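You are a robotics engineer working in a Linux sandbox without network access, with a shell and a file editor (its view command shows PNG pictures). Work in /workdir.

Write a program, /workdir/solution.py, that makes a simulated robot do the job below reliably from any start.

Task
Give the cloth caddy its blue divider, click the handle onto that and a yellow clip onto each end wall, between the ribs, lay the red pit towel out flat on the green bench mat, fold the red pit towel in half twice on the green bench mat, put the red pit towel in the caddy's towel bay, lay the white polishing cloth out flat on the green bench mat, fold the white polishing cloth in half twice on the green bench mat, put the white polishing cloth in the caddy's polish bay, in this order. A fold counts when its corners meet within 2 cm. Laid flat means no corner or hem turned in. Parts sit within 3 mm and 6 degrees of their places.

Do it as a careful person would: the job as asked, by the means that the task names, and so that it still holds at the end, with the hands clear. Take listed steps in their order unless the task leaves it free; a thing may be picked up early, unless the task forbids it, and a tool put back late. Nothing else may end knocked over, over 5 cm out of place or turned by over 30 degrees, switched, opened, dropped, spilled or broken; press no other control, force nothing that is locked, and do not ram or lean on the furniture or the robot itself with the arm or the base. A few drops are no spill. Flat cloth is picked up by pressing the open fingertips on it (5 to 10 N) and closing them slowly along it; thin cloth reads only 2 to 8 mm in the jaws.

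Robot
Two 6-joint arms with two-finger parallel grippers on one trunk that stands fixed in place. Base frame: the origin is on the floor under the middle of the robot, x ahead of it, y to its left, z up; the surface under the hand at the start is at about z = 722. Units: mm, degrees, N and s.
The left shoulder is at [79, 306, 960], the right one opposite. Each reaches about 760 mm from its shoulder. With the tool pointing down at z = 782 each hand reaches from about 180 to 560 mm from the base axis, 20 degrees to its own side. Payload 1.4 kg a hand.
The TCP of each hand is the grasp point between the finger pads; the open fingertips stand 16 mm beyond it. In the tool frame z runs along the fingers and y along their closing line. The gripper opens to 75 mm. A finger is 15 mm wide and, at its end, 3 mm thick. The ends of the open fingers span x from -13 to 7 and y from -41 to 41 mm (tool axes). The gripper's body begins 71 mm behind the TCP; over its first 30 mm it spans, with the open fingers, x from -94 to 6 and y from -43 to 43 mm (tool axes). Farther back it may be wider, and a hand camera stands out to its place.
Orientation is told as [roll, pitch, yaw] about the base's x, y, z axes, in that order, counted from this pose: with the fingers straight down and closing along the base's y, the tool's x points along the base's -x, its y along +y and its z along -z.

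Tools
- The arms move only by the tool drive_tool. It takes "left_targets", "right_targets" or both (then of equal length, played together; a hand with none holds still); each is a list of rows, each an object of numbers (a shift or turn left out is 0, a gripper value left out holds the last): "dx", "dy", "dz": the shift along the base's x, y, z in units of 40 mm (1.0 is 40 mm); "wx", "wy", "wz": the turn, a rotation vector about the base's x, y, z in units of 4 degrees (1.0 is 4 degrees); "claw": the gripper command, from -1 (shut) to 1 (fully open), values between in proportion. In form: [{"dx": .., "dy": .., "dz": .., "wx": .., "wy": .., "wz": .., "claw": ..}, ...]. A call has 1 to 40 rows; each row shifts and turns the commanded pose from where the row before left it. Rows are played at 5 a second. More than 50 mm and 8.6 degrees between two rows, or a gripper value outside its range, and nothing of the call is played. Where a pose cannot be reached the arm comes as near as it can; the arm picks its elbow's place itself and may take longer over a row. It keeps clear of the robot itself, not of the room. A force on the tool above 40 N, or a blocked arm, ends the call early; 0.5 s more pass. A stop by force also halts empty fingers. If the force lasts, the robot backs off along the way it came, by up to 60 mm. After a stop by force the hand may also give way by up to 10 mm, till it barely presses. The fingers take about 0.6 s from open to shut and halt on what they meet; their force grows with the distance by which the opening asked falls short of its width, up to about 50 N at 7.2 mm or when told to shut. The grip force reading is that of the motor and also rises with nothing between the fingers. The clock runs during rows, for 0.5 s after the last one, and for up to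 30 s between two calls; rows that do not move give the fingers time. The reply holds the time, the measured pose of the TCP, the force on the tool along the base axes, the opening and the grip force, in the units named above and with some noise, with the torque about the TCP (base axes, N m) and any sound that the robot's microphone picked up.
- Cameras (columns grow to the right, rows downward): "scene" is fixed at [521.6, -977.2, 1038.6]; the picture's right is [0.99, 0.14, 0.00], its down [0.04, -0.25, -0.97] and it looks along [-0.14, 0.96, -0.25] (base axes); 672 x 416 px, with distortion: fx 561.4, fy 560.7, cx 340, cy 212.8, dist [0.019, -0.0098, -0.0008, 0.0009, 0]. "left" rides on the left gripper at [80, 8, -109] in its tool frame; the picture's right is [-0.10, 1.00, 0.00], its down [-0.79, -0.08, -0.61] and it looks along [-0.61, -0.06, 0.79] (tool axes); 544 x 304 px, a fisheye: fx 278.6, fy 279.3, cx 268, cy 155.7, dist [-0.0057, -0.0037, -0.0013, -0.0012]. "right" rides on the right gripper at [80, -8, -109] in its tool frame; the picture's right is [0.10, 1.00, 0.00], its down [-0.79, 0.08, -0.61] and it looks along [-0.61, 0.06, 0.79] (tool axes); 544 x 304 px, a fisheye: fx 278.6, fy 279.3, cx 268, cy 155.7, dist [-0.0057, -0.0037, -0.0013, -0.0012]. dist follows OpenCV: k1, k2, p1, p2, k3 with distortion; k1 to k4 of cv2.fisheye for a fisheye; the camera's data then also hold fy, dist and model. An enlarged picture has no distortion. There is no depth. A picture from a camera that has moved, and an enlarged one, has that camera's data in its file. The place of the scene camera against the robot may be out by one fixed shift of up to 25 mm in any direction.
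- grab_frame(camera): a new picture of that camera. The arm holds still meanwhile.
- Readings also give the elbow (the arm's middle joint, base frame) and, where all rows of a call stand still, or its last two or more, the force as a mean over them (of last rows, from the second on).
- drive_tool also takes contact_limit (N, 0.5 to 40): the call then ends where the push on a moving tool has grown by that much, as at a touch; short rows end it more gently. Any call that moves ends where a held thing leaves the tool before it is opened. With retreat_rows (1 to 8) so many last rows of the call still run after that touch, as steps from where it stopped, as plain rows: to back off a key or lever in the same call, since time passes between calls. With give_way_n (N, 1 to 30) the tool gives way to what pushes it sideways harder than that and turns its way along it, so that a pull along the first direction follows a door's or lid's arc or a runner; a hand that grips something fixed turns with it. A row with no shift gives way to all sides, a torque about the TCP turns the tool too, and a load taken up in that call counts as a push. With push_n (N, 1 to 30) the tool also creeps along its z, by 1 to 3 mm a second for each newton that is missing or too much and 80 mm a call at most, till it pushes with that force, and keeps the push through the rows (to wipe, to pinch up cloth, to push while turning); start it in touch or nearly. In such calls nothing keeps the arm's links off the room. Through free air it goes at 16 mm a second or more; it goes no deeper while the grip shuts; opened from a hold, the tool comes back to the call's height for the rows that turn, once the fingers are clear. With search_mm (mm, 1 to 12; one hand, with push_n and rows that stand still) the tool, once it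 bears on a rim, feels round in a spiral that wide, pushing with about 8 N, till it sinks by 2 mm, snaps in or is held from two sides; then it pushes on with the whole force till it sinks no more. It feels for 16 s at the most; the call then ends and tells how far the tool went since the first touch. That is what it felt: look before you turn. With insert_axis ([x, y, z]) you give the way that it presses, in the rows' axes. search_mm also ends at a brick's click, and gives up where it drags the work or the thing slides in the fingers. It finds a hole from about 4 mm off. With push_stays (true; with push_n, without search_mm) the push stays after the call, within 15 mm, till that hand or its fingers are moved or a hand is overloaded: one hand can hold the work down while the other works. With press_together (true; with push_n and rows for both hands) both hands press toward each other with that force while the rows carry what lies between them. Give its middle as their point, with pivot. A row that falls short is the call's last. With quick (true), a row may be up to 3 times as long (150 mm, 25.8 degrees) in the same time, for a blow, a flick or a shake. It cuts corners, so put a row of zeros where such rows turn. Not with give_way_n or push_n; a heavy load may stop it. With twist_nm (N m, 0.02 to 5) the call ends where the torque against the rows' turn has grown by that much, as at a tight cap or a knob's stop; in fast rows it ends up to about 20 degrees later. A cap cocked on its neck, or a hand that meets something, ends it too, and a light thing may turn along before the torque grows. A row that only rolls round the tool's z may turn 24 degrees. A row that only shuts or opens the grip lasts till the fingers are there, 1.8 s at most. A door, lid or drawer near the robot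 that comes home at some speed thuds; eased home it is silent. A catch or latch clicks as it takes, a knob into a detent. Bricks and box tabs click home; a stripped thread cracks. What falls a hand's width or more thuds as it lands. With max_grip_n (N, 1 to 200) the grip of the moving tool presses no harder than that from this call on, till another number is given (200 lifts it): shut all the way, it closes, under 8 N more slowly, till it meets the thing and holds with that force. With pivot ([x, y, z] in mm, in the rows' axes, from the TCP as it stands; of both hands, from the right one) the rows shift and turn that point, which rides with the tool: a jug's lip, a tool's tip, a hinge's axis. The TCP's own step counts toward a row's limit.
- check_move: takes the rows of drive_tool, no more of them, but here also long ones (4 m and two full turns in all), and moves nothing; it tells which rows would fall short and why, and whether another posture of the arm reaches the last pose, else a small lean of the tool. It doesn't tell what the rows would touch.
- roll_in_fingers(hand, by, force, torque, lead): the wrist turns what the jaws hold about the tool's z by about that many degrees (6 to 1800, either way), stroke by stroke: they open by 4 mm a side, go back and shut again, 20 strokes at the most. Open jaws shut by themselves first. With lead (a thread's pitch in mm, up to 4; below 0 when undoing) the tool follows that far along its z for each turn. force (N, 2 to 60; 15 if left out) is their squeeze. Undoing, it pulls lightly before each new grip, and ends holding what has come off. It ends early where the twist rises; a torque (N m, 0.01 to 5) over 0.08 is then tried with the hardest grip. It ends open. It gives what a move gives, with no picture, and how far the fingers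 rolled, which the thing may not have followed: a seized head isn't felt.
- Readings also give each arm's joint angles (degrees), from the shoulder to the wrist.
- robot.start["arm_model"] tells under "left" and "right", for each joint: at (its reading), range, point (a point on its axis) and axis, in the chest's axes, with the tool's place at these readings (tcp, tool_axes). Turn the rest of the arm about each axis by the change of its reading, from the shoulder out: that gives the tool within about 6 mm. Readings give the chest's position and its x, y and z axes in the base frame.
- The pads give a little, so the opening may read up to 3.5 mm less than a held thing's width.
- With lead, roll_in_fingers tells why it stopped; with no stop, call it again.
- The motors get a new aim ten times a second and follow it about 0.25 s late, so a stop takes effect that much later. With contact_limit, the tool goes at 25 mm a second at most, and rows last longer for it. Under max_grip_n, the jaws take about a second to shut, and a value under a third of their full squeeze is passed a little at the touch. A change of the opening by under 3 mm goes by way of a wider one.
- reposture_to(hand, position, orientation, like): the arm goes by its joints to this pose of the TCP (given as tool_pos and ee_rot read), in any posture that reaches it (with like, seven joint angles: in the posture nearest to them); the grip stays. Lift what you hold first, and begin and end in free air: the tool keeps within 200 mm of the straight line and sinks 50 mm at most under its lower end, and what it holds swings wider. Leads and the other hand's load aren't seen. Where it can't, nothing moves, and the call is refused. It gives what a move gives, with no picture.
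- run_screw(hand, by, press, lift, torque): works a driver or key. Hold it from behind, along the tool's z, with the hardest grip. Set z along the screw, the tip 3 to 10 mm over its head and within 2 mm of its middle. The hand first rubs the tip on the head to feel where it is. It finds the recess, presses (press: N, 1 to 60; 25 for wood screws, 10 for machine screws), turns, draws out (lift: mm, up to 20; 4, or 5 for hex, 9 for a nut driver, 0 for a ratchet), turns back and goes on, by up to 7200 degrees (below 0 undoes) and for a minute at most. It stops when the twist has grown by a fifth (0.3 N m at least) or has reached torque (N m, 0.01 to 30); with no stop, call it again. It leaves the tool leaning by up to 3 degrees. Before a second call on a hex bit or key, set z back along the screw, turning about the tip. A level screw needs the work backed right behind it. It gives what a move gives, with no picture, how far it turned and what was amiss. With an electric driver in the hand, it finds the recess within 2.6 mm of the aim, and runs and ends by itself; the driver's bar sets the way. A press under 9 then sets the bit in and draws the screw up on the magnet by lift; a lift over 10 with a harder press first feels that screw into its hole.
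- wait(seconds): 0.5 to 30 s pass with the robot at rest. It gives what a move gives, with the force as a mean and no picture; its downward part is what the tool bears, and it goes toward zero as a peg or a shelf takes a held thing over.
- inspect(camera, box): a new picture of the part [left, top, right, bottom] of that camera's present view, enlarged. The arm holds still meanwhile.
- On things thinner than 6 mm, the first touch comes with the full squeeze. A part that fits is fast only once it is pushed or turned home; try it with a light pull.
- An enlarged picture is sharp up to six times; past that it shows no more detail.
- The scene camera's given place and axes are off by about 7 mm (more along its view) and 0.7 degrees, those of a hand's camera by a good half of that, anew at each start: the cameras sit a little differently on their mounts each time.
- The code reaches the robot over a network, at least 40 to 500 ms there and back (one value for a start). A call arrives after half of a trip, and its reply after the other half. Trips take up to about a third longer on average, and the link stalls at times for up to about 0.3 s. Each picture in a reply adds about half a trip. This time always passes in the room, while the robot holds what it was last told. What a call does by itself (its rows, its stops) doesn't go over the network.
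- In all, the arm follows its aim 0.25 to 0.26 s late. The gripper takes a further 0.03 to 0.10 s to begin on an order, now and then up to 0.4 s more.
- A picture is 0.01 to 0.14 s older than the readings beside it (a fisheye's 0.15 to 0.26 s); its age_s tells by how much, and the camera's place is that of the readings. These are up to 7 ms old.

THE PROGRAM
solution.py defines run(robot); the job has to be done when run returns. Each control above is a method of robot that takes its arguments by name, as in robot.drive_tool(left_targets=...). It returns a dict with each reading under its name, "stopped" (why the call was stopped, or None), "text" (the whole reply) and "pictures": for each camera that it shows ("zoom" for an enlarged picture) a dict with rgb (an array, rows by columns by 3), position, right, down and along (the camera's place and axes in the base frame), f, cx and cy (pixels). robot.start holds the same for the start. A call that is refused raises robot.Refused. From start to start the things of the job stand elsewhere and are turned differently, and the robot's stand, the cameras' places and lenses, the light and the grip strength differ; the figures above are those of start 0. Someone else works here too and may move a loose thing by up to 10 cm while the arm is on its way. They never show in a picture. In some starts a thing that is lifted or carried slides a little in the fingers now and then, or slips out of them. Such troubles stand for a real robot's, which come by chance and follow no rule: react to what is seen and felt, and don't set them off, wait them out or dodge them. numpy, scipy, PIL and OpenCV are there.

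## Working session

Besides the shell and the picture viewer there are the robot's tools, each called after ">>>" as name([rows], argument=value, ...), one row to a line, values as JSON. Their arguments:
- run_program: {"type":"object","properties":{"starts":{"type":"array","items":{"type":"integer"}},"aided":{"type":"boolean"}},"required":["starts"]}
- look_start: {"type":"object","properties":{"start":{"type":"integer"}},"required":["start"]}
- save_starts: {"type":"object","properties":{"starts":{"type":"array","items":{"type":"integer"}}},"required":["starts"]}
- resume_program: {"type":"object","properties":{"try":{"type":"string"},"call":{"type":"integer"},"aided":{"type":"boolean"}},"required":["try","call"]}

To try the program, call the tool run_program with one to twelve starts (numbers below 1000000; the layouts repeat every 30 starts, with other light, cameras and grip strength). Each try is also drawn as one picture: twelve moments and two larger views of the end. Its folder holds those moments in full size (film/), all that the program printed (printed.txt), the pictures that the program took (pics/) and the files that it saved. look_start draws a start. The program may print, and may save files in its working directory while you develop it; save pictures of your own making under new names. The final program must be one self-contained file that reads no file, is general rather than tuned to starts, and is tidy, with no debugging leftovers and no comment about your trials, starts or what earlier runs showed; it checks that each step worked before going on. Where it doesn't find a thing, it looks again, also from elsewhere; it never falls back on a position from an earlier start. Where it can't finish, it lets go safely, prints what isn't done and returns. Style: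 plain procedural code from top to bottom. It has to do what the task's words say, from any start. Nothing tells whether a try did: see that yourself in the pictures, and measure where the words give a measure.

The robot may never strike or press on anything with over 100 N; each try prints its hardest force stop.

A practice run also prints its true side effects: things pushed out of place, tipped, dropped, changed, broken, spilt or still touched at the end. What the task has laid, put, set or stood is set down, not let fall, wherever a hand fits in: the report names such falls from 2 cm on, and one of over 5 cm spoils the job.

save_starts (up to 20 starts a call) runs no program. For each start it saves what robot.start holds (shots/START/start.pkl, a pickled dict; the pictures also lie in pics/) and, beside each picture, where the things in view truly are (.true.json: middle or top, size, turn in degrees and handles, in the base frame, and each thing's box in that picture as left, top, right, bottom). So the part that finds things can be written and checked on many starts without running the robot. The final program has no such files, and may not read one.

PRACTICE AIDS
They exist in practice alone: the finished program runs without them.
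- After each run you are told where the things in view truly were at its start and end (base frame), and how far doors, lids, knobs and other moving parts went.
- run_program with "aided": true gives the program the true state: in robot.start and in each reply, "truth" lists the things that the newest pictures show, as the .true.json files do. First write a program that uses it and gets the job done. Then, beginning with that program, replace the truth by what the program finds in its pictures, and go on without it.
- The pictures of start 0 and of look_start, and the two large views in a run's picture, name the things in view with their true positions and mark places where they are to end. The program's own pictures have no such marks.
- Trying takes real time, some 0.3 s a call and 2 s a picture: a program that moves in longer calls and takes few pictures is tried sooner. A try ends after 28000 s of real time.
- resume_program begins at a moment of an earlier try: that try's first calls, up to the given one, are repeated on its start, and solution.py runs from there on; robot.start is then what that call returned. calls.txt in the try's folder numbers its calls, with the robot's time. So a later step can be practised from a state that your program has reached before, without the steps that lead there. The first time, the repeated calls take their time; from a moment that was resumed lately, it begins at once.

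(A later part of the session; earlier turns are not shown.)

```bash
cd /workdir && ls src && wc src/*.py && cat cl.sh && ls runs | grep ^025
```

```text
a_motion.py
b_vision.py
c_parts.py
d_cloth.py
dbg.py
e10.py
e11.py
e12.py
e13.py
e14.py
e15.py
e16.py
e2.py
e3.py
e4.py
e5.py
e6.py
e7.py
e8.py
e9.py
p0_base.py
y_begin.py
z_run.py
   471   2667  20308 src/a_motion.py
   426   2683  20874 src/b_vision.py
   569   3657  28663 src/c_parts.py
  1050   7710  58721 src/d_cloth.py
   121    464   8419 src/dbg.py
    52    169   3235 src/e10.py
    62    177   4018 src/e11.py
    65    173   4253 src/e12.py
    63    178   4380 src/e13.py
    28     73   1975 src/e14.py
    10     26    683 src/e15.py
    41    126   2871 src/e16.py
    92    198   4781 src/e2.py
    30     68   1936 src/e3.py
     6     14    402 src/e4.py
    27     61   1813 src/e5.py
    25     62   1560 src/e6.py
    55    133   3803 src/e7.py
    63    165   4175 src/e8.py
    18     43   1547 src/e9.py
    98    367   5420 src/p0_base.py
    12     62    690 src/y_begin.py
    38    164   1504 src/z_run.py
  3422  19440 186031 total
#!/bin/bash
# compact cloth log
grep -v "locate\|fingertips\| lifted \|hardest press" runs/$1/log.txt | sed -e 's/ hand out of reach, approached as far as the arm can: row [0-9]* (/ OOR /g; s/the arm would meet the //g; s/lay_flat>//; s/, /,/g' | cut -c1-${2:-150}
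025_start150
025_start181
025_start187
025_start191
025_start198
025_start205
025_start209
025_start213
025_start227
025_start230
025_start232
025_start269
```

```bash
cd /workdir && cat src/a_*.py
```

```text
"""Assembles the cloth caddy, then lays out, folds and stows the towel and the polishing cloth.

Lengths are in mm, angles in degrees. A pose is a pair (position, rotation matrix) in the base frame.
"""
import re

import cv2
import numpy as np
from scipy.linalg import block_diag
from scipy.spatial.transform import Rotation

# ---------------------------------------------------------------- geometry

UP = np.array([0.0, 0.0, 1.0])
FLAT = np.array([1.0, 1.0, 0.0])
S = {}  # what the program knows at present; filled by begin()


def turn(vector):
    return cv2.Rodrigues(np.radians(np.array(vector, float)))[0]


def yaw(angle):
    return turn([0, 0, angle])


def turn_vector(rotation):
    return Rotation.from_matrix(rotation).as_rotvec(degrees=True)


def length(vector):
    return np.linalg.norm(vector, axis=-1)


def unit(vector):
    vector = np.asarray(vector, float)
    return vector / (length(vector)[..., None] + 1e-12)


def bearing(vector):
    return np.degrees(np.arctan2(vector[1], vector[0]))


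def wrap(angle, period=360):
    return (angle + period / 2) % period - period / 2


def place(pose, points):
    """From a pose's own frame to the frame that the pose is given in."""
    return pose[0] + np.asarray(points, float) @ pose[1].T


def local(pose, points):
    return (np.asarray(points, float) - pose[0]) @ pose[1]


def compose(a, b):
    return place(a, b[0]), a[1] @ b[1]


def invert(pose):
    return -pose[0] @ pose[1], pose[1].T


def raised(pose, height):
    return pose[0] + height * UP, pose[1]


def shifted(pose, shift):
    return pose[0] + shift, pose[1]


def pivoted(pose, point, vector):
    """A pose turned about a point."""
    return point + turn(vector) @ (pose[0] - point), turn(vector) @ pose[1]


def at_height(point, z):
    return np.array([point[0], point[1], z], float)


# ---------------------------------------------------------------- the arms

SIDE = {'left': 1, 'right': -1}
DOWN = np.diag([-1.0, 1.0, -1.0])
TIP = np.array([4.0, 0.0, 16.0])  # the fingertips, in the tool frame
UPPER_ARM, FOREARM, WRIST, ELBOW_BEND = 264.0, 252.2, 74.0, np.radians(13.77)
FLANGE = np.array([44.06, 0.0, 166.3])
JOINT_LOW = np.array([-143, -83, 42, -83, 7, -113])
JOINT_HIGH = np.array([143, 113, 170, 83, 173, 113])
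DEAD_BAND = np.array([0.5, 1.1, 0.95, 0.83, 0.84, 0.85])  # how far friction and play keep a joint behind its command
PLAY = np.array([0.2, 0.06, 0.05, 0.08, 0.12, 0.2])
RATTLE = np.array([0.2, 0.1, 0.1, 0.25, 0.3, 0.3])
STIFFNESS = np.array([80.0, 80.0, 80.0, 10.0, 10.0, 10.0])  # N m per radian
# The room that the robot keeps round an arm, as balls: link (upper arm, forearm, wrist, tool), place on it and radius.
BALLS = np.array([[0, 0, 0, 10, 70], [0, 0, 0, -100, 52], [1, -35, 0, -200, 58], [1, -35, 0, -140, 42], [1, -35, 0, -80, 40],
                  [1, 0, 0, 0, 54], [1, 29, 0, 28, 43], [2, -67, 0, -4, 38], [2, -25, 0, 0, 38], [2, 20, 0, -10, 40],
                  [3, -44, 0, -110, 36], [3, -90, 50, -68, 15], [3, -90, -50, -68, 15], [3, -80, 0, -76, 22], [3, -12, 63, -66, 11],
                  [3, -12, -63, -66, 11], [3, 84, 0, -124, 17], [3, 40, 0, -112, 12], [3, -35, 45, -22, 14], [3, -35, -45, -22, 14],
                  [3, -4, 0, -4, 36]], float)
TABLE = 722.0
CLEAR = TABLE + 128  # a TCP this high passes over everything on the bench

# Calibration, estimated from the pictures. For each arm: joint offsets (6), the camera's shift and turn on its
# mount (6), the arm base's shift and turn (6) and sag (3). For the mat and the caddy: x, y and yaw.
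SLOT = {'left': slice(0, 21), 'right': slice(21, 42), 'mat': slice(42, 45), 'caddy': slice(45, 48)}
ARM_GUESS = np.r_[0, -0.5, 0.2, np.zeros(13), -0.55, 0, 0.04, 0.07, 0.42]
ARM_SPREAD = np.r_[0.6, 0.8, 1, 2.4, 1.4, 2.7, 3, 3, 3.7, [0.35] * 3, 5, 3, 3, 0.3, 0.5, 0.4, 0.03, 0.1, 0.3]


def arm_base(hand):
    return np.array([60.0, 300.0 * SIDE[hand], 960.0])


def forward(hand, joints):
    swing, shoulder, elbow, wrist, roll, spin = np.radians(joints)
    out = np.array([np.cos(swing), np.sin(swing), 0])
    side = np.array([-out[1], out[0], 0])
    pitch = shoulder + elbow + wrist
    links = np.array([UPPER_ARM, FOREARM, WRIST])
    slopes = np.array([shoulder, shoulder + elbow - ELBOW_BEND, pitch])
    centre = arm_base(hand) + out * (20 + links @ np.sin(slopes)) + UP * (links @ np.cos(slopes))
    ahead = out * np.sin(pitch) + UP * np.cos(pitch)
    x = out * np.cos(pitch) - UP * np.sin(pitch)
    y = side * np.sin(roll) - ahead * np.cos(roll)
    rotation = np.column_stack([x * np.cos(spin) + y * np.sin(spin), y * np.cos(spin) - x * np.sin(spin),
                                ahead * np.sin(roll) + side * np.cos(roll)])
    return centre + rotation @ FLANGE, rotation


def inverse(hand, pose):
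    """Joint angles for a pose; the elbow comes out straight if the pose is too far away."""
    centre = pose[0] - pose[1] @ FLANGE - arm_base(hand)
    swing = np.arctan2(centre[1], centre[0])
    out = np.array([np.cos(swing), np.sin(swing), 0])
    side = np.array([-out[1], out[0], 0])
    z = pose[1][:, 2]
    pitch = np.arctan2(z @ out, z[2]) % (2 * np.pi)
    radius, height = centre @ out - 20 - WRIST * np.sin(pitch), centre[2] - WRIST * np.cos(pitch)
    bend = np.arccos(max(-1, min(1, (radius ** 2 + height ** 2 - UPPER_ARM ** 2 - FOREARM ** 2) / (2 * UPPER_ARM * FOREARM))))
    shoulder = np.arctan2(radius, height) - np.arctan2(FOREARM * np.sin(bend), UPPER_ARM + FOREARM * np.cos(bend))
    roll = np.arccos(max(-1, min(1, z @ side)))
    x = out * np.cos(pitch) - UP * np.sin(pitch)
    y = side * np.sin(roll) - (out * np.sin(pitch) + UP * np.cos(pitch)) * np.cos(roll)
    spin = np.arctan2(y @ pose[1][:, 0], x @ pose[1][:, 0])
    return np.degrees([swing, shoulder, bend + ELBOW_BEND, pitch - shoulder - bend - ELBOW_BEND, roll, spin])


def joint_error(errors, joints):
    """By how much the true joint angles exceed the motors' readings."""
    _, shoulder, elbow, wrist, roll, _ = np.radians(joints)
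    on_wrist = (0.74 + 0.6 * np.sin(roll)) * np.sin(shoulder + elbow + wrist)
    on_elbow = on_wrist + 4.5 * np.sin(shoulder + elbow - ELBOW_BEND)
    error = errors[:6].copy()
    error[1:4] += errors[18:21] * [on_elbow + 7.9 * np.sin(shoulder), on_elbow, on_wrist]
    return error


def base_error(hand, errors):
    rotation = turn(errors[15:18])
    shift = errors[12:15] + [4.4 * errors[3], 2.2 * errors[4], 0]  # wrist offsets turn the hand more than they move its tips
    return arm_base(hand) + shift - rotation @ arm_base(hand), rotation


def errors_of(hand):
    return S['calibration'][SLOT[hand]]


def reading(hand):
    rotation = Rotation.from_euler('xyz', S['reply'][hand + '_ee_rot'], degrees=True).as_matrix()
    return np.array(S['reply'][hand + '_tool_pos'], float), rotation @ DOWN


def opening(hand):
    return S['reply'][hand + '_opening']


def true_joints(hand, read, errors):
    joints = inverse(hand, read)
    return joints + joint_error(errors, joints) - PLAY * np.tanh((inverse(hand, S['command'][hand]) - joints) / 0.3)


def true_pose(hand, read, errors):
    return compose(base_error(hand, errors), forward(hand, true_joints(hand, read, errors)))


def tool(hand):
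    """Where the TCP truly is."""
    return true_pose(hand, reading(hand), errors_of(hand))


def joints_for(hand, pose):
    return inverse(hand, compose(invert(base_error(hand, errors_of(hand))), pose))


def pose_at(hand, joints):
    return compose(base_error(hand, errors_of(hand)), forward(hand, joints))


def goal(hand):
    """Where the TCP will be after the moves planned so far."""
    return pose_at(hand, S['goal'][hand])


def reserve(hand, pose):
    """The least distance of a joint from the end of its useful range; below zero the pose is out of reach."""
    joints = joints_for(hand, pose)
    return min((joints - JOINT_LOW).min(), (JOINT_HIGH - joints).min())


def arm_balls(hand, joints):
    """The centres of the balls that fill an arm."""
    swing, shoulder, elbow, wrist = joints[:4]
    point, links = arm_base(hand) + 20 * yaw(swing)[:, 0], []
    for span, slope in ((UPPER_ARM, shoulder), (FOREARM, shoulder + elbow - np.degrees(ELBOW_BEND)), (WRIST, shoulder + elbow + wrist)):
        rotation = yaw(swing) @ turn([0, slope, 0])
        point = point + span * rotation[:, 2]
        links.append((point, rotation))
    links.append(forward(hand, joints))
    return np.vstack([place(link, BALLS[BALLS[:, 0] == index, 1:4]) for index, link in enumerate(links)])


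def balls_at(hand, pose):
    joints = joints_for(hand, pose)
    return arm_balls(hand, joints - joint_error(errors_of(hand), joints))


def arms_apart(left, right):
    """The gaps between all balls of the left arm and all of the right."""
    return length(left[..., :, None, :] - right[..., None, :, :]) - BALLS[:, 4:] - BALLS[:, 4]


def trunk_room(balls):
    """How far an arm stays from the robot's trunk and the beam that crosses it."""
    beam = length(np.maximum(np.abs(balls - [0, 0, 831.5]) - [162, 420, 29.5], 0)) - BALLS[:, 4] - 10 * (BALLS[:, 1] > 80)
    return min(beam[2:].min(), length(np.maximum(np.abs(balls[0, :2]) - [62, 90], 0)) - BALLS[0, 4])


def aim(point, heading, tilt):
    """The pose with the fingertips at a point, leaning so that they point along a heading, with the jaws level."""
    rotation = yaw(heading) @ turn([0, -tilt, 0]) @ DOWN
    return point - rotation @ TIP, rotation


def outward(hand, point):
    return bearing(point - arm_base(hand))


def leaning(hand, point, rotation):
    """The pose with the fingertips at a point that the arm reaches with the least lean and spin away from a rotation."""
    across, poses = yaw(outward(hand, point))[:, 1], []
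    for lean in sorted(range(-60, 90, 3), key=abs):
        turned = turn(-lean * across) @ rotation
        spin = S['goal'][hand][5] + wrap(joints_for(hand, (point - turned @ TIP, turned))[5] - S['goal'][hand][5])
        turned = turned @ yaw(np.clip(spin, -104, 104) - spin)
        poses.append((point - turned @ TIP, turned))
        if reserve(hand, poses[-1]) > 4:
            return poses[-1]
    return max(poses, key=lambda pose: reserve(hand, pose))


def reach(hand, point, tilt=0):
    return leaning(hand, point, aim(point, outward(hand, point), tilt)[1])


# ---------------------------------------------------------------- moving

def forget_command(hand):
    """After a stop the robot takes the place where the hand stands as its new command."""
    S['command'][hand] = reading(hand)
    S['goal'][hand] = true_joints(hand, reading(hand), errors_of(hand))
    S['lead'][hand], S['trim'][hand] = np.zeros(6), np.zeros(6)
    S['push'][hand] = np.zeros(3)


def levers(hand, joints, point=TIP):
    """How a point of the tool moves with each joint, in mm a degree."""
    at = place(forward(hand, joints), point)
    return np.array([place(forward(hand, joints + step), point) - at for step in np.eye(6) * 0.01]) / 0.01


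def queue_row(hand):
    """Queues the command that takes the joints to their goal against friction and makes them give the push."""
    joints = S['goal'][hand]
    command = joints - joint_error(errors_of(hand), joints) + S['lead'][hand] + S['trim'][hand]
    if S['push'][hand].any():
        torques = np.degrees(levers(hand, joints)) @ S['push'][hand] / 1000
        command += np.degrees(torques / STIFFNESS)
    S['queue'][hand].append((forward(hand, np.clip(command, JOINT_LOW - [4, 4, 20, 4, 4, 4], JOINT_HIGH + 4)), S['claw'][hand]))


def route(hand, pose, count):
    """Joint angles along the straight line to a pose, or straight through joint space if that line can't be held."""
    start, first, last = goal(hand), S['goal'][hand], joints_for(hand, pose)
    swing = turn_vector(pose[1] @ start[1].T)
    shares = np.arange(count + 1) / count
    path = np.array([joints_for(hand, (start[0] + share * (pose[0] - start[0]), turn(share * swing) @ start[1])) for share in shares])
    low, high = np.min([JOINT_LOW, first, last], 0) - 2, np.max([JOINT_HIGH, first, last], 0) + 2
    if (path < low).any() or (path > high).any() or np.abs(np.diff(path, axis=0)).max() > 30:
        path = first + shares[:, None] * (last - first)
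    return path[1:]


def rows_needed(hand, pose, step):
    swing = max(length(turn_vector(pose[1] @ goal(hand)[1].T)), abs(joints_for(hand, pose)[5] - S['goal'][hand][5]) * 0.8)
    return int(max(length(pose[0] - goal(hand)[0]) / step, swing / 7)) + 1


def plan(hand, pose=None, claw=None, step=35, rows=None, push=None):
    """Queues a move (step: mm a row). The opening and the force on what the tips touch change evenly along it."""
    pose = pose or goal(hand)
    count = rows or rows_needed(hand, pose, step)
    for index, joints in enumerate(route(hand, pose, count)):
        S['lead'][hand] = np.clip(S['lead'][hand] + (joints - S['goal'][hand]) * DEAD_BAND / 0.2, -DEAD_BAND, DEAD_BAND)
        S['goal'][hand] = joints
        if claw is not None:
            S['claw'][hand] += (claw - S['claw'][hand]) / (count - index)
        if push is not None:
            S['push'][hand] = S['push'][hand] + (push - S['push'][hand]) / (count - index)
        queue_row(hand)


def pause(hand, rows):
    for _ in range(rows):
        queue_row(hand)


def plan_together(poses, step=35, **options):
    """Queues moves of one or both hands that begin and end at the same time."""
    longest = max(len(queue) for queue in S['queue'].values())
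    count = max(rows_needed(hand, pose, step) for hand, pose in poses.items())
    for hand, pose in poses.items():
        pause(hand, longest - len(S['queue'][hand]))
        plan(hand, pose, rows=count, **options)


def stagger():
    """Delays one hand's queued moves by as few rows as keep the arms apart."""
    if not all(S['queue'].values()):
        return
    rows = {hand: [(S['command'][hand], S['queue'][hand][0][1])] + S['queue'][hand] for hand in SIDE}
    left, right = (np.array([arm_balls(hand, inverse(hand, pose)) for pose, _ in rows[hand]]) for hand in SIDE)
    room, ticks, best = arms_apart(left[:, None], right).min(axis=(2, 3)), np.arange(len(left) + len(right)), (-np.inf, 0)
    for delay in range(-len(left), len(right) + 1):
        gaps = room[np.clip(ticks - max(delay, 0), 0, len(left) - 1), np.clip(ticks + min(delay, 0), 0, len(right) - 1)]
        best = max(best, (min(gaps.min(), 35) - 0.3 * abs(delay), delay))
    for hand in SIDE:
        S['queue'][hand][:0] = rows[hand][:1] * max(0, best[1] * SIDE[hand])


def send(queues):
    """Turns commanded poses into rows and runs them. Gives how many of the poses were reached."""
    rows, origins = {hand: [] for hand in queues}, []
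    for index in range(max(len(queue) for queue in queues.values())):
        steps = {}
        for hand, queue in queues.items():
            pose, claw = queue[min(index, len(queue) - 1)]
            steps[hand] = pose[0] - S['command'][hand][0], turn_vector(pose[1] @ S['command'][hand][1].T), claw
            S['command'][hand] = pose
        parts = 1 + int(max(max(length(shift) / 49.5, length(swing) / 8.5) for shift, swing, _ in steps.values()))
        origins += [index] * parts
        for hand, (shift, swing, claw) in steps.items():
            values = np.r_[shift / 40 / parts, swing / 4 / parts, np.clip(claw / 37.5 - 1, -1, 1)]
            rows[hand] += [dict(zip(('dx', 'dy', 'dz', 'wx', 'wy', 'wz', 'claw'), values.tolist()))] * parts
    for first in range(0, len(origins), 40):
        reply = S['reply'] = S['robot'].drive_tool(max_grip_n=S['squeeze'], **{hand + '_targets': rows[hand][first:first + 40] for hand in queues})
        S['snaps'] += 'snap' in reply['text'] or 'click' in reply['text']
        if reply['stopped'] or 'out of reach' in reply['text']:
            for hand in SIDE if reply['stopped'] else queues:
                forget_command(hand)
            S['adrift'] = set() if reply['stopped'] else S['adrift'] | set(queues)
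            row = re.search(r'row (\d+)', reply['stopped'] or '')
            return origins[min(first + (int(row[1]) - 1 if row else 0), len(origins) - 1)]
    return origins[-1] + 1


def play():
    """Runs the queued moves. Tells whether they ran to their end.

    Cloth that settles in the jaws is often reported as lost, so that stop only counts while a part is held."""
    queues = {hand: queue for hand, queue in S['queue'].items() if queue}
    planned = {key: dict(S[key]) for key in ('goal', 'lead', 'trim', 'push')}
    S['queue'] = {hand: [] for hand in SIDE}
    for _ in range(5) if queues else ():
        S.update({key: dict(value) for key, value in planned.items()})
        done = send(queues)
        if done == max(len(queue) for queue in queues.values()):
            return True
        if S['held'] or 'left the tool' not in (S['reply']['stopped'] or ''):
            break
        queues = {hand: queue[min(done, len(queue) - 1):] for hand, queue in queues.items()}
    return not queues


def renew_commands():
    """After a move that fell short the robot's command is unknown: gives it anew for hands that stand in free air."""
    for hand in [hand for hand in S['adrift'] if reading(hand)[0][2] > CLEAR - 20]:
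        position, rotation = S['command'][hand]
        try:
            S['reply'] = S['robot'].reposture_to(hand=hand, position=position.tolist(), like=list(S['reply'][hand + '_joint angles']),
                                                 orientation=Rotation.from_matrix(rotation @ DOWN).as_euler('xyz', degrees=True).tolist())
            S['adrift'].discard(hand)
        except S['robot'].Refused:
            continue


def travel(hand, pose, claw=None, height=CLEAR):
    """Queues a move that rises clear, crosses over and comes down to a pose."""
    start = goal(hand)
    if length((pose[0] - start[0]) * FLAT) > 12 or length(turn_vector(pose[1] @ start[1].T)) > 10:
        if start[0][2] < height - 5:
            plan(hand, raised(start, height - start[0][2]))
            pause(hand, 1)
        S['trim'][hand] = np.zeros(6)
        plan(hand, raised(pose, max(0, height - pose[0][2])), claw, step=42)
    plan(hand, pose, claw, step=25)


def tips(hand):
    return place(tool(hand), TIP)


def relax(hand):
    """Queues a row that takes all force off the hand where it stands."""
    S['goal'][hand] = joints_for(hand, tool(hand))
    S['lead'][hand], S['trim'][hand], S['push'][hand] = np.zeros(6), np.zeros(6), np.zeros(3)
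    queue_row(hand)


def dip(hand, depth, rows):
    """Queues a move down by the shoulder alone, which leaves the other joints as they stand."""
    change = -depth / levers(hand, S['goal'][hand])[1, 2]
    S['lead'][hand][1] = np.sign(change) * DEAD_BAND[1]
    for _ in range(rows):
        S['goal'][hand] = S['goal'][hand] + [0, change / rows, 0, 0, 0, 0]
        queue_row(hand)


def hover(hand, pose, height):
    """Queues a move to where a dip by a height ends in a pose."""
    target = joints_for(hand, pose)
    target[1] += height / levers(hand, target)[1, 2]
    plan(hand, pose_at(hand, target), step=7)
    pause(hand, 1)


def line_up(hand, pose, point=TIP, tolerance=0.9):
    """Lets the wrist make up for the other joints' friction, until a dip would take a point of the tool to its place in a pose.

    Tells whether it stood nearly right from the first."""
    target = joints_for(hand, pose)
    lever = levers(hand, target, point)
    sway = length(lever - lever[1] * lever[:, 2:] / lever[1, 2])
    urge, misses = np.zeros(6), []
    while play() and len(misses) < 5:
        joints = joints_for(hand, tool(hand))
        steps = np.linalg.solve(lever[[1, 3, 4]].T, (target - joints) @ lever)[1:]
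        misses.append((np.abs(steps) * sway[3:5]).max())
        note('line', steps * sway[3:5])
        if misses[-1] <= tolerance + 0.3 * (len(misses) == 1):
            return len(misses) == 1
        for joint, step in zip((3, 4), steps):
            if abs(step) * sway[joint] > tolerance:
                way = np.sign(step)
                urge[joint] = urge[joint] * 1.3 + 0.14 * way if urge[joint] * way > 0 else 0.01 * way
                S['lead'][hand][joint] = way * DEAD_BAND[joint]
                S['trim'][hand][joint] = np.clip(joints[joint] + step + urge[joint] - S['goal'][hand][joint], -3.5, 3.5)
        pause(hand, 1)
    return False
```

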